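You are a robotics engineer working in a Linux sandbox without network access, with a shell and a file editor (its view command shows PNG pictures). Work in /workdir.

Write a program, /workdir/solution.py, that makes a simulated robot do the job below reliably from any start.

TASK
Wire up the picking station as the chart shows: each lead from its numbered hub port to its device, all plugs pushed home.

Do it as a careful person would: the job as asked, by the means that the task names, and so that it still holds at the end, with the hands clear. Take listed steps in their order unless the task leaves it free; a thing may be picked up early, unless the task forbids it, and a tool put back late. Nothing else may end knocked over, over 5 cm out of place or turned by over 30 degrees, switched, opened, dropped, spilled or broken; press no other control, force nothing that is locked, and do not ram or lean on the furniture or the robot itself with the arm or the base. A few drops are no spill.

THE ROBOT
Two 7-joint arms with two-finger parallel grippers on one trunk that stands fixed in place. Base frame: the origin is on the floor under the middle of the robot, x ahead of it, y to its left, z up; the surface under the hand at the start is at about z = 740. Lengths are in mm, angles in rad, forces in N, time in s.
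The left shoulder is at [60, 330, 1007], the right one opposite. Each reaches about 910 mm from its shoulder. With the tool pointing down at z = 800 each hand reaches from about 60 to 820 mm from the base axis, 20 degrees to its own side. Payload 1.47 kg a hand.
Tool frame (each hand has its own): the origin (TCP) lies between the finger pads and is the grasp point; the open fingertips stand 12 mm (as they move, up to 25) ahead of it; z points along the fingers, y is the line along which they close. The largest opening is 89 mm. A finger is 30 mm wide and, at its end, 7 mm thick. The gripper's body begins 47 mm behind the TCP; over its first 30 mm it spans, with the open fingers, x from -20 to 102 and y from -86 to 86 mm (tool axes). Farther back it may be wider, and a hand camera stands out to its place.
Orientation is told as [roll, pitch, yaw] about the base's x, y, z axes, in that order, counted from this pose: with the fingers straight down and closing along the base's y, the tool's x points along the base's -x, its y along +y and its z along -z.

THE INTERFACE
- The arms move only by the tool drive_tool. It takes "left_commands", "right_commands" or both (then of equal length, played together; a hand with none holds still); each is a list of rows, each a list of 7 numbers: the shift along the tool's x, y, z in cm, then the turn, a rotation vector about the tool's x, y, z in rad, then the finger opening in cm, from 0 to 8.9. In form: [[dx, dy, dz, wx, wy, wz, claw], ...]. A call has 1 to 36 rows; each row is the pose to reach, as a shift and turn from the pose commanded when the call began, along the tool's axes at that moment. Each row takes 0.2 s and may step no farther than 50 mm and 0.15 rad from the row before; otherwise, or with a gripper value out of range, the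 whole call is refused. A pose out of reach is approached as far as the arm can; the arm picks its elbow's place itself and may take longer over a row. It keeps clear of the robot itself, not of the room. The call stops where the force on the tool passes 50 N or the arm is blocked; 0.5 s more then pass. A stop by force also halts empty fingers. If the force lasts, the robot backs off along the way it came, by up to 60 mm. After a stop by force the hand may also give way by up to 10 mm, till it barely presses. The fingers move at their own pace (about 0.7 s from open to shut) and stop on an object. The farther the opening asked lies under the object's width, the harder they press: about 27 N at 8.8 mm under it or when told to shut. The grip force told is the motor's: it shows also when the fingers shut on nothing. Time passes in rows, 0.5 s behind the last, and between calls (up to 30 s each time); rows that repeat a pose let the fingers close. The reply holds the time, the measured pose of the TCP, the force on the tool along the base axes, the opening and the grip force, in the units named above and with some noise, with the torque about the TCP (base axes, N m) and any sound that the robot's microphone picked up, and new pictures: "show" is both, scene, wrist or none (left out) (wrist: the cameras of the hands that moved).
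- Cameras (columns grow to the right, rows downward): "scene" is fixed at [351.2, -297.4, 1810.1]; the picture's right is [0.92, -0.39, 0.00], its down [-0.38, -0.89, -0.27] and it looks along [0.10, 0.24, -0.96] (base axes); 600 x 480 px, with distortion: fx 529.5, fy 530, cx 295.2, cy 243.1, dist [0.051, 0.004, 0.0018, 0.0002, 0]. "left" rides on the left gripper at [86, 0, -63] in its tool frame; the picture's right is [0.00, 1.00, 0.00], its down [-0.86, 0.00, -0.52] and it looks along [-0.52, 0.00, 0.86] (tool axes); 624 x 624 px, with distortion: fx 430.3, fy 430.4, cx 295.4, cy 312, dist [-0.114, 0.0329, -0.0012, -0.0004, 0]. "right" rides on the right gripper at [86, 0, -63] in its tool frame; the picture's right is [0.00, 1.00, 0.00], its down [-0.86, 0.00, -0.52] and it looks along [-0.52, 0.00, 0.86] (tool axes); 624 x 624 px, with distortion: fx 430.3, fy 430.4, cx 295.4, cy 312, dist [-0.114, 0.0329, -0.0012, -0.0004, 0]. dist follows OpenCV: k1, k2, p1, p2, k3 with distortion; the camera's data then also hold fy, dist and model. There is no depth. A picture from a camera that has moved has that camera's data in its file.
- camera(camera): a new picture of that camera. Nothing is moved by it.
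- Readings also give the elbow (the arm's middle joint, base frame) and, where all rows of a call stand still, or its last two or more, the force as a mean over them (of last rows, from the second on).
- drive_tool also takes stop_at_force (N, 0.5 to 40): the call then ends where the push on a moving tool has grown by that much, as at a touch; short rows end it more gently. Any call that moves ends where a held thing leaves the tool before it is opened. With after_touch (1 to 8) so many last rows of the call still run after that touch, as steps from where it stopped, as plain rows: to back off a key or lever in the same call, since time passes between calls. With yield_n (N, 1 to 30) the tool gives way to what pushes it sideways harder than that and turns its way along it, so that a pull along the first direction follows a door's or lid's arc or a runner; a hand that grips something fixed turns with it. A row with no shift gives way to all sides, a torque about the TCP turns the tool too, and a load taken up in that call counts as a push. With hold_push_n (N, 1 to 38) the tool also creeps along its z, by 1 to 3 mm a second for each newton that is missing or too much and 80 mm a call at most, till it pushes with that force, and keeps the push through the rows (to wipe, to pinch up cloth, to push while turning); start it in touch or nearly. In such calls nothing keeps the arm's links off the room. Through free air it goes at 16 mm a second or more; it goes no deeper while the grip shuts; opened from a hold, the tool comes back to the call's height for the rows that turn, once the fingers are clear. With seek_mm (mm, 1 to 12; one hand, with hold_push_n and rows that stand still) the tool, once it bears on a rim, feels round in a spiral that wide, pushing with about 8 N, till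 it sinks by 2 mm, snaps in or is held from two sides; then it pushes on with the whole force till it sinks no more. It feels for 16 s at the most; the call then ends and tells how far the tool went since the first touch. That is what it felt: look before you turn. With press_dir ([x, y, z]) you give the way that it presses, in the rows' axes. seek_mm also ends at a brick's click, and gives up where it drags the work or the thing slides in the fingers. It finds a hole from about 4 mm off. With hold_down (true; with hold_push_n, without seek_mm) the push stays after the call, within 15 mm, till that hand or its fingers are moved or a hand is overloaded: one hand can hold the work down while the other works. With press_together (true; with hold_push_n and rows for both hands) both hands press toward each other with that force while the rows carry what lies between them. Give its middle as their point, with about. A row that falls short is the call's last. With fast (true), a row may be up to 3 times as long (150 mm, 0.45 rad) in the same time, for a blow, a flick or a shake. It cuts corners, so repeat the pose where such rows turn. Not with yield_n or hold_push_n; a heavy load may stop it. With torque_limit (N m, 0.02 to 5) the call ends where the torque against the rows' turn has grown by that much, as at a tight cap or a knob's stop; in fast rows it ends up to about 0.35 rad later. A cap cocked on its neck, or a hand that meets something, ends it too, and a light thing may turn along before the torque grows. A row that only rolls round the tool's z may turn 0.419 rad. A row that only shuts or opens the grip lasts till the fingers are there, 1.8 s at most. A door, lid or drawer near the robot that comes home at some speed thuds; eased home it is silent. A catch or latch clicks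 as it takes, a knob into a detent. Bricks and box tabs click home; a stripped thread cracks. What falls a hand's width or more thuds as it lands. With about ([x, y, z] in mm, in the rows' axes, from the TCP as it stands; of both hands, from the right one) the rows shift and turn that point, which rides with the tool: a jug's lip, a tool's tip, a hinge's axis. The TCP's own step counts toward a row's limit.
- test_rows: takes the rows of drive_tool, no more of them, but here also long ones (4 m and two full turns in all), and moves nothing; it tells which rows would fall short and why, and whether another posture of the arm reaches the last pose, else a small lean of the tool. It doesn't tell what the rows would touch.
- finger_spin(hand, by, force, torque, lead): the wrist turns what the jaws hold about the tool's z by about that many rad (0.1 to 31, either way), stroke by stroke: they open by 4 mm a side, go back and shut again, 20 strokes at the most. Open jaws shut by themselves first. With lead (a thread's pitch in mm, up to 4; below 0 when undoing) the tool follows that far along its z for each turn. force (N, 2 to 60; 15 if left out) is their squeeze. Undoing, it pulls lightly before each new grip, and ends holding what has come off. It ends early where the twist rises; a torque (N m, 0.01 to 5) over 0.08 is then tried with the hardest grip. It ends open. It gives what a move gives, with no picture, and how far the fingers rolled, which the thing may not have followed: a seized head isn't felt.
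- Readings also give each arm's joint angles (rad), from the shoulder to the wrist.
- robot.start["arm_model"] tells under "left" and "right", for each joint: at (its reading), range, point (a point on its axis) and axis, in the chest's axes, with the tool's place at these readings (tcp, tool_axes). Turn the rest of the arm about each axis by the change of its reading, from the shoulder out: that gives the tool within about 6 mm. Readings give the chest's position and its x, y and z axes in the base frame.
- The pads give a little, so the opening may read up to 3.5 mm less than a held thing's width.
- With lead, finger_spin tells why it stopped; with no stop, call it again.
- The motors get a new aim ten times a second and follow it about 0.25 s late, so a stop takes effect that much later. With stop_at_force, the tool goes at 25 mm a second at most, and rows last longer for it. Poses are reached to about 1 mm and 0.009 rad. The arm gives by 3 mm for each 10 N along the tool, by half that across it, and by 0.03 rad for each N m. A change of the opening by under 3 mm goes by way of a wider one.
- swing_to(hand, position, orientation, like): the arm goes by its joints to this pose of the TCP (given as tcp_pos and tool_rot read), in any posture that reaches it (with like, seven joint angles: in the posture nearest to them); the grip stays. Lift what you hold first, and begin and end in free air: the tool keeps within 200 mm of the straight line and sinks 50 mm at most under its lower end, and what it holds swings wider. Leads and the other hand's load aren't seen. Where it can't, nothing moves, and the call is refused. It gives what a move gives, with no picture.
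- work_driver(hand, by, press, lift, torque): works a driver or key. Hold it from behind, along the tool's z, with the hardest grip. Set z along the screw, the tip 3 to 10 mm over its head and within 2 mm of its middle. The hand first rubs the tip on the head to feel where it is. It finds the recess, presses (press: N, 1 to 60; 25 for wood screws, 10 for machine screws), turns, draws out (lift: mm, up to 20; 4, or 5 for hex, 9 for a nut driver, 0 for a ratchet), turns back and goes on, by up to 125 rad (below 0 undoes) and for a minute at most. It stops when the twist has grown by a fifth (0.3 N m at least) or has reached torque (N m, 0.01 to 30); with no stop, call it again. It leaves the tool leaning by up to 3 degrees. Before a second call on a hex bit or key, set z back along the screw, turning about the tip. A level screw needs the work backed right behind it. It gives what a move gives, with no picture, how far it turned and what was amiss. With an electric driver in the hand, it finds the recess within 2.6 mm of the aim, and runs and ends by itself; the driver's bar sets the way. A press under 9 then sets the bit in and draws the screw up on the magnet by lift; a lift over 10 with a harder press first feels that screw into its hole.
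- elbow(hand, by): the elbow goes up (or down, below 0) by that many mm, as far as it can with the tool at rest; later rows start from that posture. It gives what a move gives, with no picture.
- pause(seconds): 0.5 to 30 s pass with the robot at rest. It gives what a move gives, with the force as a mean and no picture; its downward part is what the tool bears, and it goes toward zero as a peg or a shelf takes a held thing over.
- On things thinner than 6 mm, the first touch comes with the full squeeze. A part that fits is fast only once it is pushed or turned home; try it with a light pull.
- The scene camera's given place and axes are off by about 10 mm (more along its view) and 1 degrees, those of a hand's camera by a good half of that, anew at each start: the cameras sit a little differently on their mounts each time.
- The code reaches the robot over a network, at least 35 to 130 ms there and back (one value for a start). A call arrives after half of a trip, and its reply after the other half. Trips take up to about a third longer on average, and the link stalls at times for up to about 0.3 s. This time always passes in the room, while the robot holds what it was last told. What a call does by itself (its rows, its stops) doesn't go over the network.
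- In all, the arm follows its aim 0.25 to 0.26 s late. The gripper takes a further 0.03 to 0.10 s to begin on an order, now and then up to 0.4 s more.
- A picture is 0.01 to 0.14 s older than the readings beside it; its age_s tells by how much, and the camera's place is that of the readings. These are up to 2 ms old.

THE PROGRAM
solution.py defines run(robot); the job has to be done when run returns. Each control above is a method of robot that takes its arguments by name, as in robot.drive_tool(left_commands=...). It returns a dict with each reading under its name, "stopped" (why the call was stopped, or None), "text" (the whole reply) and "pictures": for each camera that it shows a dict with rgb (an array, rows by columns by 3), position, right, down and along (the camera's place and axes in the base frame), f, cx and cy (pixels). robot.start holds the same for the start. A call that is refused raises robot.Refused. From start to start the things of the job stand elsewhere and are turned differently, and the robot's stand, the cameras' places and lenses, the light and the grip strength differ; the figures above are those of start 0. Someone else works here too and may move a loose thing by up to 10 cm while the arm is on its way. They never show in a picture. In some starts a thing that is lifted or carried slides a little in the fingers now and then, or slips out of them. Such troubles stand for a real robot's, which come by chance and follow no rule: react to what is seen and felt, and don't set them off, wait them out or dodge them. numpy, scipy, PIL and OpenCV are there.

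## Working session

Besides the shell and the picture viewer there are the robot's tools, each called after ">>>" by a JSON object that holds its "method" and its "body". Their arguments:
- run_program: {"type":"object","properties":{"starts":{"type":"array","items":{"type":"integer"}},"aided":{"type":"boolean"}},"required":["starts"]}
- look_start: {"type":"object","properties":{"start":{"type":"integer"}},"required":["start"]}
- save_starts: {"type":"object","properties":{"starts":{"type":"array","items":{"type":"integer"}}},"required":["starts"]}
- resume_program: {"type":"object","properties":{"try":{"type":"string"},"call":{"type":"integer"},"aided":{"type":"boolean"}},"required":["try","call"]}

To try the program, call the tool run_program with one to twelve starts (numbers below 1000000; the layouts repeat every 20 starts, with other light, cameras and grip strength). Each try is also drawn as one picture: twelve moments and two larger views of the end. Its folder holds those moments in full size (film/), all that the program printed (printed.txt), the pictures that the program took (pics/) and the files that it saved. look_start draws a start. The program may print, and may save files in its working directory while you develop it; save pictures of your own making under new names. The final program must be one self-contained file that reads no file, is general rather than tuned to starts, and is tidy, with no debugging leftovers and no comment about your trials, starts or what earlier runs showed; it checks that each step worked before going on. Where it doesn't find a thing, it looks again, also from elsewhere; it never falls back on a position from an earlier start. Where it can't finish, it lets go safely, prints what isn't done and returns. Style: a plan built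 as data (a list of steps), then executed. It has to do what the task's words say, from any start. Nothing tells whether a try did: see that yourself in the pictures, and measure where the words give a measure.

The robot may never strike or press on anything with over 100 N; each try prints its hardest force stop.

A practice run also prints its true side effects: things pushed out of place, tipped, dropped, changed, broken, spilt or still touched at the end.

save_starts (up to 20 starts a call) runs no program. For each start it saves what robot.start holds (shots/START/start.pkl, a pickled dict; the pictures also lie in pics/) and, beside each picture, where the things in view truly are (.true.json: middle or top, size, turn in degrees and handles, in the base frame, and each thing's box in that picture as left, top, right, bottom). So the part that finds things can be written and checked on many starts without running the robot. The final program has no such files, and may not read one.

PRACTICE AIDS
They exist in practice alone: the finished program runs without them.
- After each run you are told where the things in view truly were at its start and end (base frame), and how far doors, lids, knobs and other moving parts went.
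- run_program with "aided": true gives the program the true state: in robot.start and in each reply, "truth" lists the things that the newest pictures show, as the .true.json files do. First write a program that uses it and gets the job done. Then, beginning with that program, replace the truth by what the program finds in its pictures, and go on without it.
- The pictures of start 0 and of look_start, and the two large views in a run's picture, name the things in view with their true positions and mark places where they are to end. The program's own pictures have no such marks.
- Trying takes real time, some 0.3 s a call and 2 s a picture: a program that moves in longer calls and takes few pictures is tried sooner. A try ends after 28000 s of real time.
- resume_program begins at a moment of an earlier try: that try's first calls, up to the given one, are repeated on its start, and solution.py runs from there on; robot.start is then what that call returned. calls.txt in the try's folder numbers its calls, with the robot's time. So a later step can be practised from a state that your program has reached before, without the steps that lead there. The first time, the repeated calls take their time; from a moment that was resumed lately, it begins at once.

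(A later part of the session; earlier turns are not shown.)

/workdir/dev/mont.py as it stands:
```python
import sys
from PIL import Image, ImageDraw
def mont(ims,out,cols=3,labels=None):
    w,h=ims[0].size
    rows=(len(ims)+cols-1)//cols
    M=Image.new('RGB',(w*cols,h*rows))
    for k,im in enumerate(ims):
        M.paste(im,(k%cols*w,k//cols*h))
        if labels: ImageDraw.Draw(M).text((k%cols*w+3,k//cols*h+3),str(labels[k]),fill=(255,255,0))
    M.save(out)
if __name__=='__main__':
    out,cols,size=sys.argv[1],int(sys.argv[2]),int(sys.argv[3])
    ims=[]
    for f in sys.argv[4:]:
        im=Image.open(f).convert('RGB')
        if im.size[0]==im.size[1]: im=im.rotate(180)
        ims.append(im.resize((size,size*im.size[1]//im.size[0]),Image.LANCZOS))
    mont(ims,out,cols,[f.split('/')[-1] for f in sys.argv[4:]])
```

View /workdir/v/a.png

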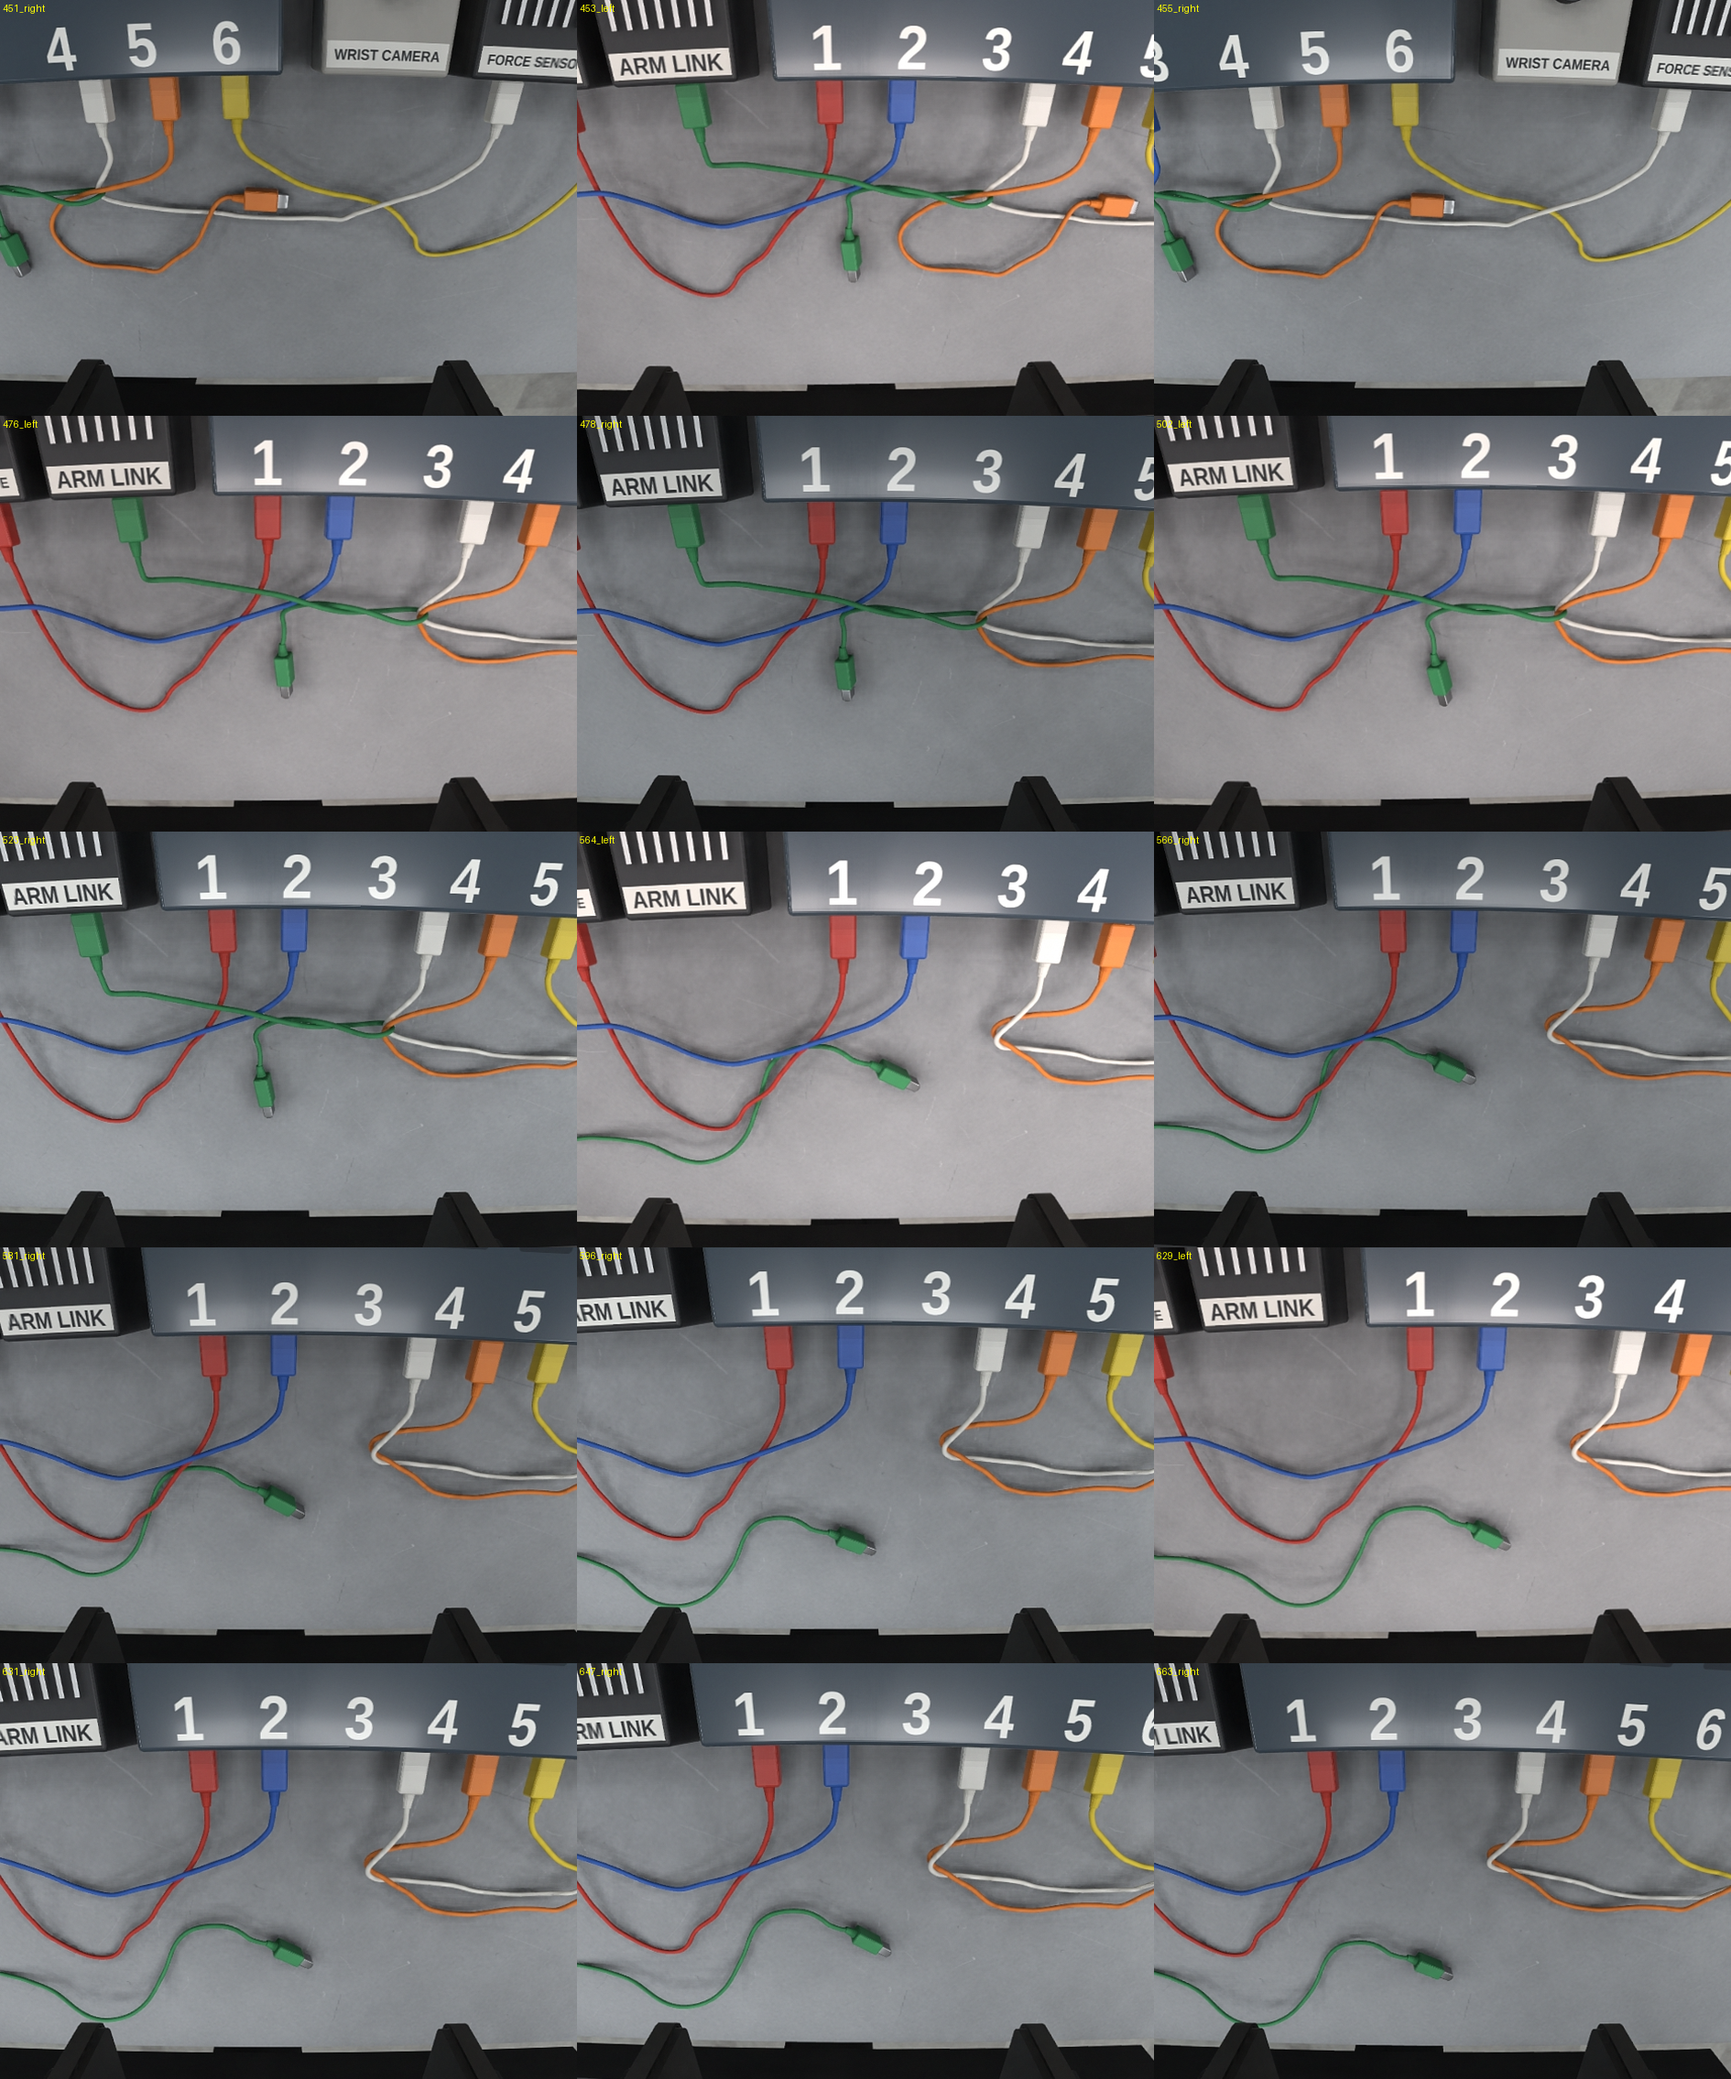

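```bash
cd /workdir/dev; sed -n 292,352p p4_job.py; cat p3_hand.py | sed -n 1,400p
```

```text
    # ------------------------------------------------------------ handling loose plugs

    def choose_grip(self, plug, clutter, socket, detour):
        """The least cost, its grip, and whether the plug is to go straight into the socket with that grip."""
        seat = self.station.seat(socket)
        best = (np.inf, None, False)
        for grip in grips_for(plug, self.hands, clutter, self.station):
            cost = grip.cost + 1.5 * sum(map(grip.likeness, self.failed))
            if cost + detour < best[0]:
                best = (cost + detour, grip, False)
            cost += grip.hand.strain(seat)
            if cost < best[0] and grip.plugs_in(plug, seat, self.station):
                best = (cost, grip, True)
        return best

    def pick(self, plug, grip):
        """Shut the fingers on the plug. Returns its pose in the hand."""
        hand = self.use(grip.hand)
        hand.opening = grip.hold.opening
        hand.approach(backed_off(grip.pose, 20))
        stopped = hand.move(grip.pose, step=5, hold=1, stop_at_force=6)["stopped"]
        if not stopped and not hand.is_at(grip.pose, 2.5):
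            hand.move(grip.pose, hold=1, stop_at_force=4)
        if not hand.is_at(grip.pose, 2.5):
            raise Trouble("the fingers did not get down beside the plug")
        hand.settle(grip.pose)
        hand.grip(0)
        print("  gripped", hand.pose - hand.wound(grip.pose), hand.width, hand.force)  # DEV
        least, most = WIDTHS[grip.hold.part]
        if not least < hand.width < most:
            width = hand.width
            hand.grip(grip.hold.opening)
            raise Trouble(f"the fingers shut to {width:.0f} mm, not on the plug's {grip.hold.part}")
        held = grip.held(plug, hand.pose)
        if grip.hold.part == "sides" and hand.width > SQUARE_GRIP[1]:  # off the table, it turns flat to the fingers
            hand.move(lifted(hand.pose, 10), step=5, hold=3, stop_at_force=6)
            print("  squared", hand.width)  # DEV
        return held

    def carry(self, hand, target, level):
        """Bring the hand with its plug over the target, at this level or above, without tugging at the cable."""
        width, shell = hand.width, gripper_shell(PLUG_OPENING)
        way = np.linspace(hand.pose, hand.wound(target), 20)
        while level < TABLE_LEVEL + TRAVEL_HEIGHT and any(
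                self.station.clearance(place(at_height(pose, level), shell)) < 4 for pose in way):
            level += 10
        hand.go(at_height(hand.pose, level), at_height(target, level), step=15, hold=1, stop_at_force=6)
        if hand.width < min(width, 2 * BODY[1]) - 2:
            raise Trouble("the plug slipped out of the fingers")

    def put_down(self, hand, target, opening):
        """Carry the held plug low to where the hand is at the target, and let go."""
        self.carry(hand, target, max(hand.pose[2], target[2] + 25))
        hand.move(lifted(target, 8), step=10, stop_at_force=4)
        hand.move(target, step=3, stop_at_force=3)
        hand.grip(opening)
        hand.move(backed_off(hand.pose, 18), step=6, stop_at_force=6)

    def lay_aside(self, plug, grip, held, socket, view, roll):
        """Lay the held plug down in the open, rolled by so much, where it can be taken for its socket."""
        hand, seat = grip.hand, self.station.seat(socket)
# ---------------------------------------------------------------- moving a hand

class Hand:
    """One arm with its gripper and camera. Its yaw counts on past half a turn, as the wrist is wound."""

    def __init__(self, robot, side):
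        self.robot, self.side = robot, side
        self.sign = 1 if side == "left" else -1
        self.shoulder = SHOULDER * [1, self.sign, 1]
        self.mount = np.zeros(6)
        self.opening = WIDE_OPEN
        self.read(robot.start)
        self.aim = self.pose  # the pose that the arm is taken to be commanded to

    def call(self, control, **arguments):
        try:
            return getattr(self.robot, control)(**arguments)
        except self.robot.Refused as refusal:
            raise Trouble(f"the robot refused {control}: {refusal}") from None

    def read(self, reply):
        self.joints = np.array(reply[f"{self.side}_joint angles"])
        self.pose = np.r_[reply[f"{self.side}_tcp_pos"], reply[f"{self.side}_tool_rot"]]
        wound = self.middle_yaw(self.pose) + self.sign * self.joints[6]
        self.pose[5] = wound + wrap(self.pose[5] - wound)
        self.width = reply[f"{self.side}_width"]
        self.force = np.array(reply.get(f"{self.side}_mean force", reply[f"{self.side}_force"]))
        return reply

    def middle_yaw(self, pose):
        return bearing(pose[:3] - self.shoulder) + self.sign * WRIST_MIDDLE

    def span(self, pose):
        """From the shoulder to the wrist's centre, with the hand at this pose."""
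        up = turn(pose[3:])[:, 2]
        span = pose[:3] + WRIST_BACK * up - self.shoulder
        across = span - (span @ up) * up
        return span - WRIST_ASIDE * across / np.linalg.norm(across)

    def reaches(self, pose):
        return (FULL_SPAN[0] < np.linalg.norm(self.span(pose)) < FULL_SPAN[1]
                and abs(wrap(pose[5] - self.middle_yaw(pose))) < WRIST_PLAY)

    def carries(self, start, end):
        """Whether the hand gets from one pose to the other without turning the long way round."""
        return self.reaches(start) and self.reaches(end) and abs(self.wound(end)[5] - self.wound(start)[5]) < 3.6

    def strain(self, pose):
        """Grows with the way to the pose, and steeply where the arm is folded, stretched out or near the other."""
        span = np.linalg.norm(self.span(pose))
        return span / 300 + abs(span - np.clip(span, *EASY_SPAN)) / 10 + max(-self.sign * pose[1] - 180, 0) / 15

    def within_reach(self, pose):
        span = self.span(pose)
        length = np.linalg.norm(span)
        return pose + np.r_[span * (np.clip(length, *EASY_SPAN) / length - 1), 0, 0, 0]

    def wound(self, pose):
        """The same pose, with the yaw that the wrist can get to."""
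        middle = self.middle_yaw(pose)
        return np.r_[pose[:5], middle + wrap(pose[5] - middle)]

    def drive(self, poses, show="none", **options):
        axes = turn(self.aim[3:]) @ TOOL_AXES
        rows = [[*((pose[:3] - self.aim[:3]) @ axes / 10).tolist(),
                 *Rotation.from_matrix(axes.T @ turn(pose[3:]) @ TOOL_AXES).as_rotvec().tolist(),
                 self.opening / 10] for pose in poses]
        reply = self.read(self.call("drive_tool", **{f"{self.side}_commands": rows}, show=show, **options))
        arrived = not reply["stopped"] and self.is_at(poses[-1], 2.0)
        self.aim = 0.55 * poses[-1] + 0.45 * self.pose if arrived else self.pose
        return reply

    def move(self, *targets, step=40.0, hold=0, show="none", **options):
        """Go through the targets in straight lines. Returns the last reply; a stop ends the move."""
        while True:
            poses = [self.aim]
            for target in map(self.wound, targets):
                change = target - poses[-1]
                count = int(max(np.linalg.norm(change[:3]) / step, np.linalg.norm(change[3:]) / 0.13)) + 1
                poses += list(np.linspace(poses[-1], target, count + 1)[1:])
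            poses = poses[1:]
            too_far = (i for i, pose in enumerate(poses) if i == 36 - hold or abs(pose[5] - self.pose[5]) > 2.8)
            count = next(too_far, None)
            if count is None:
                return self.drive(poses + poses[-1:] * hold, show, **options)
            reply = self.drive(poses[:count], **options)
            if reply["stopped"] or not self.is_at(poses[count - 1], 15):
                return reply
            targets = poses[count:]

    def is_at(self, pose, within=4.0):
        error = pose - self.pose
        return np.linalg.norm(error[:3]) < within and np.abs(wrap(error[3:])).max() < 0.02 + 0.008 * within

    def go(self, *targets, within=4.0, **options):
        """Like move, but the hand has to arrive."""
        stopped = self.move(*targets, **options)["stopped"]
        if not stopped and not self.is_at(targets[-1], within) and self.is_at(targets[-1], 15):
            stopped = self.move(targets[-1], **options)["stopped"]
        if stopped or not self.is_at(targets[-1], within):
            raise Trouble(f"the {self.side} hand did not get to {targets[-1].round(2)}: {stopped or 'out of reach'}")

    def settle(self, pose):
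        for _ in range(2):
            if not self.is_at(pose, 1.0):
                self.go(pose, hold=1)

    def grip(self, opening, show="none"):
        self.opening = opening
        return self.drive([self.aim] * 2, show)

    def give_way(self, by):
        """Follow the pull of a cable that has caught on the fingers, till it slackens."""
        for _ in range(3):
            pull = np.linalg.norm(self.force[:2])
            if pull > 2.5:
                print("  give way", self.force)  # DEV
                self.move(self.pose + np.r_[by * self.force[:2] / pull, 0, 0, 0, 0], step=6, hold=3, stop_at_force=4)

    def rise(self, height):
        """Lift the empty hand gently. If a cable clings to the fingers, give it slack and rise out of its reach."""
        for options in [{"stop_at_force": 4}] * 6 + [{"step": 2}]:
            target = at_height(self.pose, TABLE_LEVEL + height)
            if self.pose[2] > target[2] - 10 or not self.move(target, hold=2, **options)["stopped"]:
                return
            print("  clings", self.pose, self.force)  # DEV
            self.give_way(30)
            height = ABOVE_LEADS

    def swing(self, pose, joints):
        """Go to the pose by the joints, into the posture that is nearest to these angles."""
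        self.read(self.call("swing_to", hand=self.side, position=pose[:3].tolist(),
                            orientation=wrap(pose[3:]).tolist(), like=joints.tolist()))
        self.aim = self.pose

    def route(self, target):
        """The corners of a way to the target that stays above the station."""
        level = TABLE_LEVEL + TRAVEL_HEIGHT
        rise = [at_height(self.pose, level)] if self.pose[2] < level - 30 else []
        arrive = [at_height(target, level)] if target[2] < level - 30 else []
        return [*rise, *arrive, target]

    def approach(self, target):
        """Come down to the target from above, and stand exactly there."""
        self.go(*self.route(at_height(target, TABLE_LEVEL + TRAVEL_HEIGHT)), within=25)
        self.go(target, step=10, hold=1, stop_at_force=10)
        self.settle(target)

    def look(self, pose):
        """Take a picture from this pose, or from as near to it as the arm gets."""
        reply = self.move(*self.route(self.within_reach(pose)), hold=1, show="wrist")
        if reply["stopped"]:
            raise Trouble(f"the {self.side} hand met something: {reply['stopped']}")
        return self.view(reply)

    def view(self, reply=None):
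        """The hand camera's picture in the reply, or else a new one."""
        if not reply or self.side not in reply.get("pictures", {}):
            reply = self.call("camera", camera=self.side)
        return View(reply["pictures"][self.side], self.mount)


# ---------------------------------------------------------------- choosing a grip

def gripper_shell(opening):
    """Points on the outside of the fingers, the gripper's body, the camera and the wrist, in the hand's frame."""
    z = np.arange(-FINGER_TIP, 76, 5)
    half_x = np.interp(z, [35, 47], [FINGER_HALF + 0.5, 22])
    half_y = np.interp(z, [-25, -10, 10, 20, 50], [*(opening / 2 + np.array([7, 13, 17, 34])), 67])
    sides = [np.c_[a * half_x, b * half_y, z] for a in (-1, 1) for b in (-1, 0, 1)]
    x = np.arange(-124.0, -20, 6)
    underside = np.interp(x, [-124, -106, -70, -20], [70, 42, 63, 85])
    camera = [np.c_[x, np.full(len(x), y), underside] for y in (-25, 0, 25)]
    return np.concatenate([*sides, *camera, lattice((-45, 45), (-60, 60), (110, 150, 200, 250))])


def plug_points(colour):
    length, width, height = TIPS[colour]
    return np.r_[lattice(np.linspace(-1, 1, 12), np.linspace(-1, 1, 8), (0, 1)) * BODY,
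                 lattice(np.arange(0, length + 1, 2) + BODY[0], (-width / 2, 0, width / 2), [height / 2]),
                 lattice(np.arange(BOOT_END, -BODY[0], 2), (-3, 0, 3), [3])]


def solid_clutter(plugs):
    """Points on these plugs, and the cost of each: if it is between or under the fingers, and if they brush it."""
    points = np.concatenate([np.zeros((0, 3))] + [place(plug.pose, plug_points(plug.colour)) for plug in plugs])
    return points, np.full((len(points), 2), 5.0)


def clutter_around(plug, views, others, station):
    """As solid_clutter, together with the cables near the plug: the places coloured in all the views."""
    grid = lattice(np.arange(-55, 36, 2.5), np.arange(-44, 45, 2), (4, 11, 15, 20, 26, 33, 41, 50))
    points = place(np.r_[plug.pose[:2], station.table, 0, 0, plug.pose[5]], grid)
    labels = np.array([view.label_at(view.project(points)[0]) for view in views])
    taken = np.zeros(len(points), bool)
    x, y, _ = unplace(unrolled(plug.pose), points).T
    for colour, label in LABEL.items():
        shown = (labels > BARE).all(0) & ((labels == label).sum(0) >= 2)
        if colour == plug.colour:
            shown &= np.abs(y) > np.where(x > -BODY[0] - 3, BODY[1] + 2.5, 5.5)
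        elif colour == "white":  # metal tips look white too
            shown &= (np.abs(y) > BODY[1]) | (x < BODY[0] - 3)
        taken |= shown
    solid, costs = solid_clutter(others)
    return np.r_[points[taken], solid], np.r_[np.where(grid[taken, 2:] < 5, [0.08, 0.02], [0.6, 0.06]), costs]


@dataclass(frozen=True)
class Hold:
    """A way to hold a plug."""
    part: str
    spot: tuple    # of the fingers' middle, along the plug and across it
    opening: float
    depths: tuple  # the least and the most that the fingertips go past the plug's axis
    cost: float


HOLDS = (
    Hold("sides", (-6.5, 0), PLUG_OPENING, (-1.5, 4.0), 0.0),
    Hold("sides", (-6.5, 0), 22, (-1.5, 4.0), 0.3),
    Hold("sides", (-6.5, 0), PLUG_OPENING, (-1.5, 1.2), 0.0),
    Hold("sides", (-6.5, 0), 22, (-1.5, 1.2), 0.3),
    Hold("sides", (8, 0), PLUG_OPENING, (-1.5, 4.0), 0.5),
    Hold("sides", (17, 0), 23, (-1.5, 1.2), 1.5),
    Hold("boot", (-31, 0), 12, (2.0, 5.5), 1.0),
)
TILTS = lattice((0, 0.2, -0.2, 0.35, -0.35), (0, 0.17, 0.32, -0.17))  # roll and pitch of the hand
END_HOLDS = tuple(Hold("ends", (4, across), 50, (0.0, 5.7), 0.0) for across in (19.2, -19.2))  # with the fingers' edges
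END_TILTS = lattice((0, 0.08, -0.08), (0, 0.17, 0.25, 0.32, -0.17, -0.25, -0.32))
WIDTHS = {"sides": (11.5, 22.0), "boot": (3.0, 9.5), "ends": (25.0, 43.0)}
SQUARE_GRIP = (15.8, 18.3)  # how far the fingers stand apart when they lie flat on a plug's sides
ON_EDGE = 1.1  # the roll from which a plug is taken as standing on its edge


@dataclass
class Grip:
    hand: Hand
    hold: Hold
    pose: np.ndarray
    spot: np.ndarray  # the plug's pose
    cost: float

    def held(self, plug, hand_pose):
        """Where the plug sits in the hand once the fingers have shut on it."""
        held = compose(invert(hand_pose), unrolled(plug.pose))
        if self.hold.part == "sides":
            return np.array([held[0], 0, held[2], 0, held[4], np.pi * round(held[5] / np.pi)])
        return held

    def plugs_in(self, plug, seat, station):
        """Whether the plug can go into this seat held like this."""
        if self.hold.part != "sides":
            return False
        grasp = invert(self.held(plug, self.pose))
        poses = [compose(pose, grasp) for pose in np.linspace(before_socket(seat, plug.colour), seat, 3)]
        shell = gripper_shell(PLUG_OPENING)
        return all(self.hand.carries(self.pose, pose) and station.clearance(place(pose, shell)) > 2 for pose in poses)

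    def likeness(self, other):
        """1 for the same grip, falling to 0 for one that differs clearly."""
        change = self.pose - other.pose
        distance = np.r_[change[:3] / 20, wrap(change[3:]) / 0.5]
        return np.exp(-distance @ distance) * (1 if self.hand is other.hand else 0.5)


def unrolled(pose):
    return pose * [1, 1, 1, 0, 1, 1]


def before_socket(seat, colour, gap=5.0):
    return compose(seat, np.array([-TIPS[colour][0] - gap, 0, 0, 0, 0, 0]))


def off_the_table(pose, opening, station):
    """The hand's pose, raised as far as the gripper needs to stay above the table."""
    return lifted(pose, max(station.table + 0.8 - place(pose, gripper_shell(opening))[:, 2].min(), 0))


def backed_off(pose, by):
    return np.r_[place(pose, [0, 0, by]), pose[3:]]


def grips_for(plug, hands, clutter, station):
    """The ways to take the plug from above, the best first."""
    points, costs = clutter
    grips = []
    ways = [*itertools.product(HOLDS, TILTS, (np.pi, 0)),
            *itertools.product(END_HOLDS, END_TILTS, (np.pi / 2, -np.pi / 2))]
    for hold, tilt, facing in ways:
        shell = gripper_shell(hold.opening)
        axes = plug.pose if hold.part == "sides" and abs(plug.pose[3]) < ON_EDGE else unrolled(plug.pose)
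        square = compose(axes, np.array([*hold.spot, 0, 0, 0, facing]))
        pose = np.r_[square[:3], np.clip(square[3:5], -0.5, 0.5) + tilt, square[5]]
        askew = abs(pose[3] - square[3])
        rise = turn(pose[3:])[2]
        room = pose[2] - station.table - 0.8 - np.abs(rise[:2]) @ [FINGER_HALF, hold.opening / 2 + 7]
        depth = min(hold.depths[1], room / rise[2])
        bite = depth + (hold.part == "boot") * 12 * np.cos(facing) * np.sin(tilt[1])
        if bite < max(hold.depths[0], 10.5 * askew - 4.1):
            continue
        pose = backed_off(pose, FINGER_TIP - depth)
        if min(station.clearance(place(backed_off(pose, by), shell)) for by in (0, 20)) < 3:
            continue
        x, y, z = unplace(pose, points).T
        outside = np.abs(y) - hold.opening / 2
        met = ((np.abs(x) < FINGER_HALF + (-1.5 if hold.part == "ends" else 1.5)) & (z > -FINGER_TIP - 0.5)
               & (outside < np.interp(z, [-25, -10, 10, 20], [9, 15, 19, 36])))
        crowding = np.where(outside < 6, *costs.T)[met].sum()
        cost = crowding + hold.cost + 0.5 * (facing == 0) + 0.05 * (4 - depth)
        cost += (3 + 8 * abs(axes[3])) * askew + 2 * abs(tilt[1])
        cost += 3.5 * (hold.part == "ends" and not station.corners(plug.pose))
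        grips += [Grip(hand, hold, pose, plug.pose, cost + hand.strain(pose))
                  for hand in hands if hand.reaches(pose)]
    return sorted(grips, key=lambda grip: grip.cost)


def free_spots(plug, view, station, begun):
    """Poses near the plug at which it would lie in the open and clear of the begun leads, the best first."""
    headings = np.r_[plug.pose[5], station.heading + np.array([-1.5, 0, 1.5])]
    shifts = lattice(np.arange(-160, 161, 10), np.arange(-160, 161, 10), headings)
    poses = np.zeros((len(shifts), 6))
    poses[:, :2], poses[:, 2], poses[:, 5] = plug.pose[:2] + shifts[:, :2], station.table + BODY[2], shifts[:, 2]
    footprint = place_all(poses, lattice(np.arange(-26, 27, 4), np.arange(-28, 29, 4), [-3]))
    labels = view.label_at(view.project(footprint)[0])
    vacated = (np.abs(unplace(plug.pose, footprint)[..., :2] - [-12, 0]) < [42, 11]).all(-1)
    taken = np.where(labels == HIDDEN, 0.15, labels > HIDDEN) * ~vacated
    ahead = station.in_front(poses[:, :3])
    tethers = np.linalg.norm([poses[:, :3] - station.seat(socket)[:3] for socket in CHART[plug.colour]], axis=-1)
    cost = (30 * taken.mean(1) + np.maximum(85 - ahead, 0) / 10 + np.maximum(ahead - BENCH_DEPTH + 55, 0) / 6
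            + np.maximum(tethers.max(0) - CABLE_LENGTH + 30, 0) / 20
            + np.linalg.norm(shifts[:, :2], axis=1) / 100 + np.abs(wrap(poses[:, 5] - plug.pose[5])) / 2)
    ways = np.linspace(plug.pose[:3], poses[:, :3], 50, axis=1)
    cost += 3 * view.shows_other_lead(ways - [0, 0, BODY[2] - CABLE_RADIUS], plug.colour).any(1)
    if plug.colour not in begun:  # leads that are wired before it sweep the table near the sockets
        cost += np.maximum(station.in_front(plug.pose[:3]) - ahead, 0) / 25
    for colour in begun - {plug.colour}:
        cost += np.interp(station.beside_loop(colour, poses[:, :3]), [0, 1.05, 1.12, 1.3], [10, 6, 1.5, 0])
    for twin in twins_beside(plug, view, station):
        x, y, _ = (twin.pose[:3] - poses[:, :3]).T
        apart = np.sign(plug.to_the_left(twin.pose)) * (y * np.cos(poses[:, 5]) - x * np.sin(poses[:, 5]))
        before = station.in_front(twin.pose[:3])
        after = before + 0.6 * (ahead - station.in_front(plug.pose[:3]))
        cost += np.clip(38 - apart, 0, 60) / 12
        cost += np.abs(after - np.clip(after, ELBOW_ROOM, max(BENCH_DEPTH - 50, before))) / 8
        swung = station.in_front(place_all(poses, unplace(plug.pose, [twin.pose[:3]]))[:, 0])
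        cost += np.maximum(swung - BENCH_DEPTH + 30, 0) / 4
    return poses[cost.argsort()]


@dataclass
class Tug:
    hand: Hand
    first: np.ndarray  # the hand's pose where it pinches the cable
    last: np.ndarray
    cost: float


def tugs_for(cable, crossing, colour, view, hands, station):
    """The ways to pinch a cable behind a crossing, so many mm along it, and draw its plug through."""
    fingers = lattice(np.arange(-18, 19, 3), np.arange(-21, 22, 3), (0, 18, 36))
    shell = gripper_shell(CABLE_OPENING)
    tethered = station.in_front(cable[-1]) < BODY[0]  # then the last stretch hangs in the air
    tugs = []
    for at in range(crossing + 30, min(crossing + 150, len(cable) - (170 if tethered else 90)), 8):
        pinch = np.r_[cable[at], 0, 0, bearing(cable[at + 10] - cable[at - 10])]
        doubled = (np.abs(unplace(pinch, np.r_[cable[:at - 30], cable[at + 30:]])[:, :2]) < 18).all(1).any()
        for swerve, short, turning in lattice(np.arange(-1.2, 1.3, 0.3), (0, 30, 60), (0, 1)):
            line = np.r_[cable[crossing], 0, 0, bearing(cable[at] - cable[crossing]) + swerve]
            drawn, end = place(line, [[45 - short, 0, 0], [at + 45 - short, 0, 0]])
            way = np.linspace(pinch, np.r_[end, 0, 0, pinch[5] + turning * wrap(line[5] - pinch[5])], 8)
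            carried = place(way[-1], unplace(pinch, cable[at:at + 1] if tethered else cable[at:]))
            margin = BENCH_DEPTH - station.in_front(carried).max()
            if station.in_front(end) < 60 or margin < 55:
                continue
            crowding = view.shows_other_lead(place_all(way, fingers), colour).mean(1)
            taut = tethered * np.linalg.norm(end - cable[-1]) - (len(cable) - at - 50)
            cramped = np.maximum(ELBOW_ROOM + 10 - station.in_front([drawn, cable[at], carried[-1]]), 0)
            cost = (80 * crowding[0] + 30 * crowding.mean() + 5 * doubled + abs(swerve) + short / 20 + turning
                    + at / 60 + max(taut, 0) / 8 + cramped @ [0.05, 0.15, 0.05] + max(110 - margin, 0) / 12)
            for facing, hand in itertools.product((0, HALF_TURN), hands):
                first = at_height(way[0] + facing, station.table + FINGER_TIP + 0.6)
                last = at_height(way[-1] + facing, first[2] + 14)
                if hand.carries(first, last) and min(station.clearance(place(p, shell)) for p in (first, last)) > 5:
                    tugs.append(Tug(hand, first, last, cost + hand.strain(first) + hand.strain(last)))
    return tugs
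```

```bash
cd /workdir; ls -d */ | head -50; R=$(ls -d */041_start312* 041_start312* 2>/dev/null | head -1); echo $R; ls $R; ls $R/pics | sed -n '1,400p' | grep png | tail -50 | tr '\n' ' '; cat $R/printed.txt; sed -n '564,600p' $R/calls.txt | cut -c1-260; cat dev/tr.py dev/off.py
```

```text
dev/
pics/
runs/
shots/
start0/
v/
runs/041_start312
calls.txt
film
film.png
pics
printed.txt
solution.py
478_right.png 481_left.png 482_left.png 483_left.png 502_left.png 505_right.png 506_right.png 507_right.png 523_right.png 527_right.png 528_right.png 529_right.png 545_left.png 547_right.png 548_right.png 549_right.png 564_left.png 566_right.png 568_right.png 569_right.png 570_right.png 581_right.png 582_right.png 583_right.png 584_right.png 596_right.png 597_right.png 598_right.png 599_right.png 615_left.png 617_right.png 618_right.png 627_right.png 629_left.png 631_right.png 632_right.png 633_right.png 635_right.png 647_right.png 648_right.png 649_right.png 650_right.png 663_right.png 664_right.png 665_right.png 666_right.png 682_left.png 684_right.png 685_right.png 686_right.png green lead: the plug did not go into HUB 3
green lead: the right hand did not get to [ 346.14 -144.81  794.82   -0.95    0.      1.64]: out of reach
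WRIST CAMERA: there is no plug in WRIST CAMERA
the left hand did not get to [ 3.5440e+02  3.4827e+02  8.4110e+02 -0.0000e+00  1.8000e-01 -1.5600e+00]: stopped in row 19 (left hand): the force on the tool changed by as much as was asked; the commanded pose now lies on the row's line, as far along as the tool got
Not done: the green lead is not plugged into HUB 3
Not done: the green lead is not plugged into ARM LINK
564 1544.8 s drive_tool
565 1545.9 s drive_tool
566 1548.9 s drive_tool
567 1551.3 s drive_tool
568 1553.2 s drive_tool
569 1556.5 s drive_tool
570 1560.5 s drive_tool
571 1564.1 s drive_tool
572 1567.3 s drive_tool
573 1568.8 s drive_tool
574 1570.2 s drive_tool
575 1575.5 s drive_tool
576 1579.4 s drive_tool
577 1580.4 s drive_tool
578 1582.2 s drive_tool
579 1583.5 s drive_tool
580 1587.2 s drive_tool
581 1588.4 s drive_tool
582 1589.6 s drive_tool
583 1590.8 s drive_tool
584 1592.1 s drive_tool
585 1596.1 s drive_tool
586 1599.1 s drive_tool
587 1602.2 s drive_tool
588 1603.7 s drive_tool
589 1605.2 s drive_tool
590 1610.3 s drive_tool
591 1614.3 s drive_tool
592 1615.3 s drive_tool
593 1616.9 s drive_tool
594 1617.8 s drive_tool
595 1619.2 s drive_tool
596 1622.8 s drive_tool
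597 1624.1 s drive_tool
598 1625.3 s drive_tool
599 1626.5 s drive_tool
600 1627.8 s drive_tool
"""tr.py RUN first last : trace lines;  pic(run,n) gives the picture of call n"""
import sys,json,glob,os,numpy as np
from PIL import Image
def rundir(r): return sorted(glob.glob(f'/workdir/runs/{r}*'))[0]
def trace(r): return [json.loads(l) for l in open(rundir(r)+'/trace.txt')]
def files(r):
    T=[t for t in trace(r) if t['name']=='camera' or t['opt'].get('show') in('wrist',)]
    F=[f for f in sorted(glob.glob(rundir(r)+'/pics/*.png'),key=lambda f:int(os.path.basename(f).split('_')[0])) if not os.path.basename(f).startswith('000') and 'scene' not in f]
    F=F[len(F)-len(T):] if len(F)>len(T) else F
    return {t['n']:f for t,f in zip(T,F)}
def pic(f):
    j=json.load(open(f[:-4]+'.json'))
    j={k:(np.array(v) if isinstance(v,list) else v) for k,v in j.items()}
    j['rgb']=np.array(Image.open(f).convert('RGB'));return j
def states(r): return [json.loads(l) for l in open(rundir(r)+'/states.txt')]
if __name__=='__main__':
    if sys.argv[1]=='pics':
        F=files(sys.argv[2]);ns=[int(a) for a in sys.argv[4:]];size=int(sys.argv[3])
        import mont
        ns=[min(F,key=lambda k:abs(k-n)) for n in ns]
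        mont.mont([Image.open(F[n]).convert('RGB').rotate(180).resize((size,size),Image.LANCZOS) for n in ns],'/workdir/v/a.png',min(len(ns),max(1,1900//size)),ns)
    else:
      for t in trace(sys.argv[1]):
        if int(sys.argv[2])<=t['n']<=int(sys.argv[3]): print(t['n'],t['side'][0],t['rows'],t['t'],t.get('tcp_pos'),t.get('tool_rot'),'F',t.get('force'),'T',t.get('wrist_torque'),'w',t.get('width'),'el',t.get('elbow'),{k:v for k,v in t['opt'].items() if v!='none'},(t['stopped'] or '')[:60])
import pickle,tr,sys,glob,os,io,contextlib
from s import *
from PIL import Image
import mont
class R: start=pickle.load(open('../shots/12/start.pkl','rb')); Refused=Exception
def setup(run,n,seated=None):
    S=[s for s in tr.states(run) if s['call']<=n][-1]
    job=Job(R);job.station=Station(*S['station']);job.seated=dict(S['seated']);job.begun=set(S['begun'])
    if seated: job.seated.update(seated)
    for h,s in zip(job.hands,S['hands']): h.mount=np.array(s['mount'])
    return job
def view_of(job,run,n):
    F=tr.files(run);T={t['n']:t for t in tr.trace(run)}
    h=job.hands[T[n]['side']=='right']
    v=View(tr.pic(F[n]),h.mount).classify(job.station)
    for socket, colour in job.seated.items():
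        v.hide(place(job.station.seat(socket), lattice((BOOT_END - 2, BODY[0]), (-11.5, 11.5), (-9.5, 9.5))), colour)
    return v
PAL=np.array([[140,140,140],[30,30,30],[255,0,0],[0,80,255],[0,200,0],[255,255,255],[255,140,0],[255,255,0]],np.uint8)
def draw(v,cable,labels=False,k=2):
    im=cv2.resize(PAL[v.labels] if labels else v.rgb,None,fx=k,fy=k,interpolation=cv2.INTER_NEAREST if labels else cv2.INTER_CUBIC)
    if cable is not None:
        for p in v.project(cable[::4])[0]: cv2.circle(im,tuple(int(a) for a in np.rint(p*k+(k-1)/2)),1,(255,0,255),-1)
    return Image.fromarray(im).rotate(180)
```

```bash
cd /workdir/dev; cat p1_model.py p5_dev.py build.py
```

```text
"""Wire the picking station: every lead from its hub port to its device.

The hand cameras find the row of sockets and are calibrated on it. Each plug is
then measured from several sides, gripped from above, carried to its socket and
pushed in until it snaps home. Lengths are in mm, angles in rad, forces in N.

A pose is (x, y, z, roll, pitch, yaw). A plug's x axis points along its tip. A
hand's x axis points away from its camera and its z axis up along the fingers.
"""
import itertools
from dataclasses import dataclass

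import cv2
import numpy as np
from scipy import ndimage
from scipy.optimize import least_squares
from scipy.spatial.transform import Rotation

# ---------------------------------------------------------------- the job

CHART = {  # lead: (hub port, device)
    "red": ("HUB 1", "GRIPPER DRIVE"),
    "blue": ("HUB 2", "BIN CAMERA"),
    "green": ("HUB 3", "ARM LINK"),
    "white": ("HUB 4", "FORCE SENSOR"),
    "orange": ("HUB 5", "WRIST CAMERA"),
    "yellow": ("HUB 6", "SIGNAL LAMP"),
}
SOCKETS = {  # to the left of the hub's middle, along the station's face
    "BIN CAMERA": 385, "GRIPPER DRIVE": 295, "ARM LINK": 205,
    "HUB 1": 115, "HUB 2": 69, "HUB 3": 23, "HUB 4": -23, "HUB 5": -69, "HUB 6": -115,
    "WRIST CAMERA": -205, "FORCE SENSOR": -295, "SIGNAL LAMP": -385,
}
STAGES = (  # lead and sockets, in an order in which the leads that are done cover few loose plugs
    ("yellow", CHART["yellow"]), ("white", ("FORCE SENSOR",)), ("orange", CHART["orange"]), ("white", CHART["white"]),
    ("blue", ("BIN CAMERA",)), ("red", CHART["red"]), ("blue", CHART["blue"]), ("green", CHART["green"]),
)
SOCKET_HEIGHT = 45.0
STATION_BOXES = np.array([  # low and high corner: into the face, to the left, up
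    [[0, -145, 0], [100, 145, 84]],       # hub
    [[0, -424, 0], [100, 424, 73]],       # devices
    [[12, -424, 0], [100, 424, 83]],      # their fins and lenses
    [[20, -405, 0], [60, -365, 124]],     # beacon
    [[135, -330, 0], [400, 330, 450]],    # chart
], float)
BENCH_DEPTH = 300.0  # of the table in front of the station
ELBOW_ROOM = 80.0    # that the gripper needs beside a plug
TABLE_LEVEL = 740.0  # first guess; it is measured along with the station

BODY = np.array([14.0, 8.5, 6.5])  # half sizes of a plug's body
ROUNDING = 1.3
BOOT_END = -24.0
CABLE_LENGTH, CABLE_RADIUS = 370.0, 2.0
TIPS = {  # length, width, height of the metal tip
    "red": (9.5, 5.5, 5.5), "blue": (9.0, 12.0, 4.5), "green": (13.0, 11.7, 8.0),
    "white": (14.0, 3.5, 3.5), "orange": (9.0, 12.0, 4.5), "yellow": (9.5, 5.5, 5.5),
}
FLAT_TIPPED = [colour for colour, (_, width, height) in TIPS.items() if width > height]
HUES = {  # degrees from, to, and the least saturation
    "red": (-20, 14, 0.36), "orange": (14, 38, 0.36), "yellow": (38, 75, 0.36),
    "green": (100, 175, 0.24), "blue": (205, 245, 0.33),
}
BARE, HIDDEN = 0, 1  # pixel labels; the leads' follow
LABEL = {colour: 2 + i for i, colour in enumerate(CHART)}

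# ---------------------------------------------------------------- the robot

TOOL_AXES = np.diag([-1.0, 1.0, -1.0])  # the tool's axes in the hand's
SHOULDER = np.array([60.0, 330, 1007])  # the left one
WRIST_BACK, WRIST_ASIDE = 247.0, 76.0   # from the TCP to the wrist's centre
EASY_SPAN = (175.0, 620.0)              # from the shoulder to the wrist's centre
FULL_SPAN = (120.0, 635.0)
WRIST_MIDDLE, WRIST_PLAY = 3.05, 2.6    # the left hand's yaw, counted from the arm's bearing
REST = np.array([380.0, 510, 1080, 0, 0, np.pi])  # of the left hand
REST_JOINTS = np.array([-0.51, -0.38, 0.0, 2.09, 0.0, 1.43, -0.51])
FINGER_TIP = 25.0                       # below the TCP, at the openings used for plugs
FINGER_HALF = 15.0
CAMERA = np.array([-86.0, 0.0, 63.0])   # in the hand's frame
WIDE_OPEN, PLUG_OPENING, CABLE_OPENING = 88.0, 27.0, 20.0
TRAVEL_HEIGHT = 135.0                   # of the TCP over the table
ABOVE_LEADS = 240.0                     # the same, where no lead that is plugged in reaches the fingers
HALF_TURN = np.array([0, 0, 0, 0, 0, np.pi])


class Trouble(Exception):
    """A step did not work."""


def turn(angles):
    return Rotation.from_euler("xyz", angles).as_matrix()


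def wrap(angle):
    return (angle + np.pi) % (2 * np.pi) - np.pi


def bearing(vector):
    return np.arctan2(vector[1], vector[0])


def place(pose, points):
    """Points given in the frame of pose, in the frame that pose is given in."""
    return pose[:3] + np.asarray(points, float) @ turn(pose[3:]).T


def unplace(pose, points):
    return (np.asarray(points, float) - pose[:3]) @ turn(pose[3:])


def compose(outer, inner):
    angles = Rotation.from_matrix(turn(outer[3:]) @ turn(inner[3:])).as_euler("xyz")
    return np.r_[place(outer, inner[:3]), angles]


def invert(pose):
    return np.r_[unplace(pose, np.zeros(3)), Rotation.from_matrix(turn(pose[3:]).T).as_euler("xyz")]


def mirrored(pose, sign):
    """A pose of the left hand (sign 1) as the right one (sign -1) would take it."""
    return np.asarray(pose, float) * [1, sign, 1, sign, 1, sign]


def lifted(pose, by):
    return pose + np.array([0, 0, by, 0, 0, 0])


def at_height(pose, z):
    return lifted(pose, z - pose[2])


def levelled(pose):
    return pose * [1, 1, 1, 0, 0, 1]


def lattice(*axes):
    return np.stack(np.meshgrid(*axes, indexing="ij"), -1).reshape(-1, len(axes)).astype(float)


def crosses_box(start, step, low, high, first=0.0, last=1.0):
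    """Whether start + t * step is inside the box for some t from first to last."""
    step = np.where(np.abs(step) < 1e-9, 1e-9, step)
    a, b = (low - start) / step, (high - start) / step
    return np.maximum(np.minimum(a, b).max(-1), first) <= np.minimum(np.maximum(a, b).min(-1), last)


def midway(colour):
    """How far to the left the middle between a lead's two sockets is."""
    return np.mean([SOCKETS[socket] for socket in CHART[colour]])


def side_by_side(colour, other):
    """Whether one lead's sockets are both to the left of the other's."""
    return len({SOCKETS[a] > SOCKETS[b] for a in CHART[colour] for b in CHART[other]}) == 1


class Station:
    """The hub and the devices. Its origin is on the table, under the middle of the hub's face."""

    def __init__(self, x, y, z, heading):
        self.pose = np.array([x, y, z, 0, 0, heading])
        self.table = z
        self.heading = heading
        self.inward = np.array([np.cos(heading), np.sin(heading), 0])

    def local(self, points):
        return unplace(self.pose, points)

    def pose_at(self, ahead, left, up, roll=0.0, pitch=0.0, yaw=0.0):
        return np.r_[place(self.pose, [ahead, left, up]), roll, pitch, yaw + self.heading]

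    def holes(self):
        return place(self.pose, [[0, left, SOCKET_HEIGHT] for left in SOCKETS.values()])

    def seat(self, socket):
        """The pose of a plug that is home in this socket."""
        return self.pose_at(-BODY[0], SOCKETS[socket], SOCKET_HEIGHT)

    def in_front(self, points):
        return -self.local(points)[..., 0]

    def corners(self, pose):
        """Whether a plug lies so near the face that the gripper has little room."""
        return self.in_front(pose[:3]) < ELBOW_ROOM - 20

    def beside_loop(self, colour, points):
        """Below 1 at the points where this lead, once it is plugged in, would be in the fingers' way."""
        half = np.ptp([SOCKETS[socket] for socket in CHART[colour]]) / 2
        reach = 30 + 0.9 * np.sqrt((CABLE_LENGTH / 2) ** 2 - half ** 2)
        local = self.local(points)
        return np.hypot(local[..., 0] / (reach + 30), (local[..., 1] - midway(colour)) / (half + 30))

    def hides(self, points, eye):
        start, end = self.local(eye), self.local(points)
        return np.any([crosses_box(start, end - start, low, high) for low, high in STATION_BOXES], 0)

    def clearance(self, points):
        """The least distance of any of the points from the station."""
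        local = self.local(points)[:, None]
        outside = np.maximum(STATION_BOXES[:, 0] - local, local - STATION_BOXES[:, 1])
        return np.linalg.norm(np.maximum(outside, 0), axis=-1).min()




# ---- development only
import time as _time, json as _json
np.set_printoptions(precision=2, suppress=True, linewidth=220)
CALLS = [0]; LAST = [-1]; follow_cable.cost = 0
class Recorder:
    def __init__(self, robot):
        self.r = robot; self.start = robot.start; self.Refused = robot.Refused; self.t = robot.start["time_s"]; self.f = open("trace.txt", "w")
    def __getattr__(self, name):
        def call(**kw):
            rep = getattr(self.r, name)(**kw); CALLS[0] += 1; self.t = rep.get("time_s", self.t)
            odd = [l for l in rep["text"].split("\n") if "reach" in l or "left the" in l or "slip" in l or "blocked" in l or "passes" in l or "over 50" in l]
            if odd: print("   !", CALLS[0], odd)
            if rep.get("heard"): print("   heard", CALLS[0], rep["heard"])
            side = "left" if "left_commands" in kw or kw.get("hand") == "left" or kw.get("camera") == "left" else "right"
            self.f.write(_json.dumps(dict(n=CALLS[0], name=name, side=side, rows=len(kw.get(side + "_commands", [])), opt={k: v for k, v in kw.items() if "commands" not in k},
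                t=self.t, stopped=rep.get("stopped"), **{k[len(side) + 1:]: v for k, v in rep.items() if k.startswith(side + "_")}), default=lambda a: np.asarray(a).tolist()) + "\n"); self.f.flush()
            return rep
        return call
def dev_step(job, name, arguments):
    if name not in ("wire", "make_room", "start_over") or job.open_sockets(arguments[0]): print(f"== {name} {arguments} call {CALLS[0]} t {job.robot.t}")
    LAST[0] = CALLS[0]
    if job.station is not None:
        with open("states.txt", "a") as f:
            f.write(_json.dumps(dict(call=CALLS[0], step=[name, list(arguments)], station=[*job.station.pose[:3], job.station.heading], seated=job.seated, last_left=job.last_left, begun=list(job.begun), laid={c: [s.tolist(), k] for c, (s, k) in job.laid.items()},
                hands=[dict(mount=h.mount.tolist(), yaw=h.pose[5], opening=h.opening) for h in job.hands])) + "\n")
def dev_plan(job, plan):
    if RESUME:
        job.station = Station(*RESUME["station"]); job.seated = RESUME["seated"]; job.last_left = RESUME["last_left"]; CALLS[0] = RESUME["call"]; job.begun = set(RESUME["begun"]); job.laid = {c: (np.array(s), k) for c, (s, k) in RESUME["laid"].items()}
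        for h, s in zip(job.hands, RESUME["hands"]):
            h.mount = np.array(s["mount"]); h.opening = s["opening"]
        if experiment:
            experiment(job); return []
        if PLAN: return [Step(p[0], tuple(p[1:])) for p in PLAN]
        plan = plan[_json.loads(_json.dumps([[p.name, p.arguments] for p in plan])).index(RESUME["step"]):]
    return plan[:STEPS] if STEPS else plan
"""build.py final | dev [steps [run call]]"""
import sys,json,glob,os
src=''.join(open(f'/workdir/dev/{p}').read() for p in ('p1_model.py','p2_see.py','p3_hand.py','p4_job.py'))
if sys.argv[1]=='final':
    out='\n'.join(l for l in src.split('\n') if not l.endswith('# DEV'))
    while '\n\n\n\n' in out: out=out.replace('\n\n\n\n','\n\n\n')
else:
    steps=int(sys.argv[2]) if len(sys.argv)>2 else 0
    res=None
    if len(sys.argv)>3:
        d=glob.glob(f'/workdir/runs/{sys.argv[3]}*')[0]
        res=[s for s in map(json.loads,open(d+'/states.txt')) if s['call']==int(sys.argv[4])][-1]
        print(d,res['step'])
    out=src+open('/workdir/dev/p5_dev.py').read()+f'STEPS = {steps}\nRESUME = {res!r}\n'
    out+=open(os.environ['EXP']).read() if 'EXP' in os.environ else 'experiment = None\n'
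    out+=f'PLAN = {os.environ.get("PLAN")}\n'
    open('/workdir/dev/s.py','w').write(out)
open('/workdir/solution.py','w').write(out)
```

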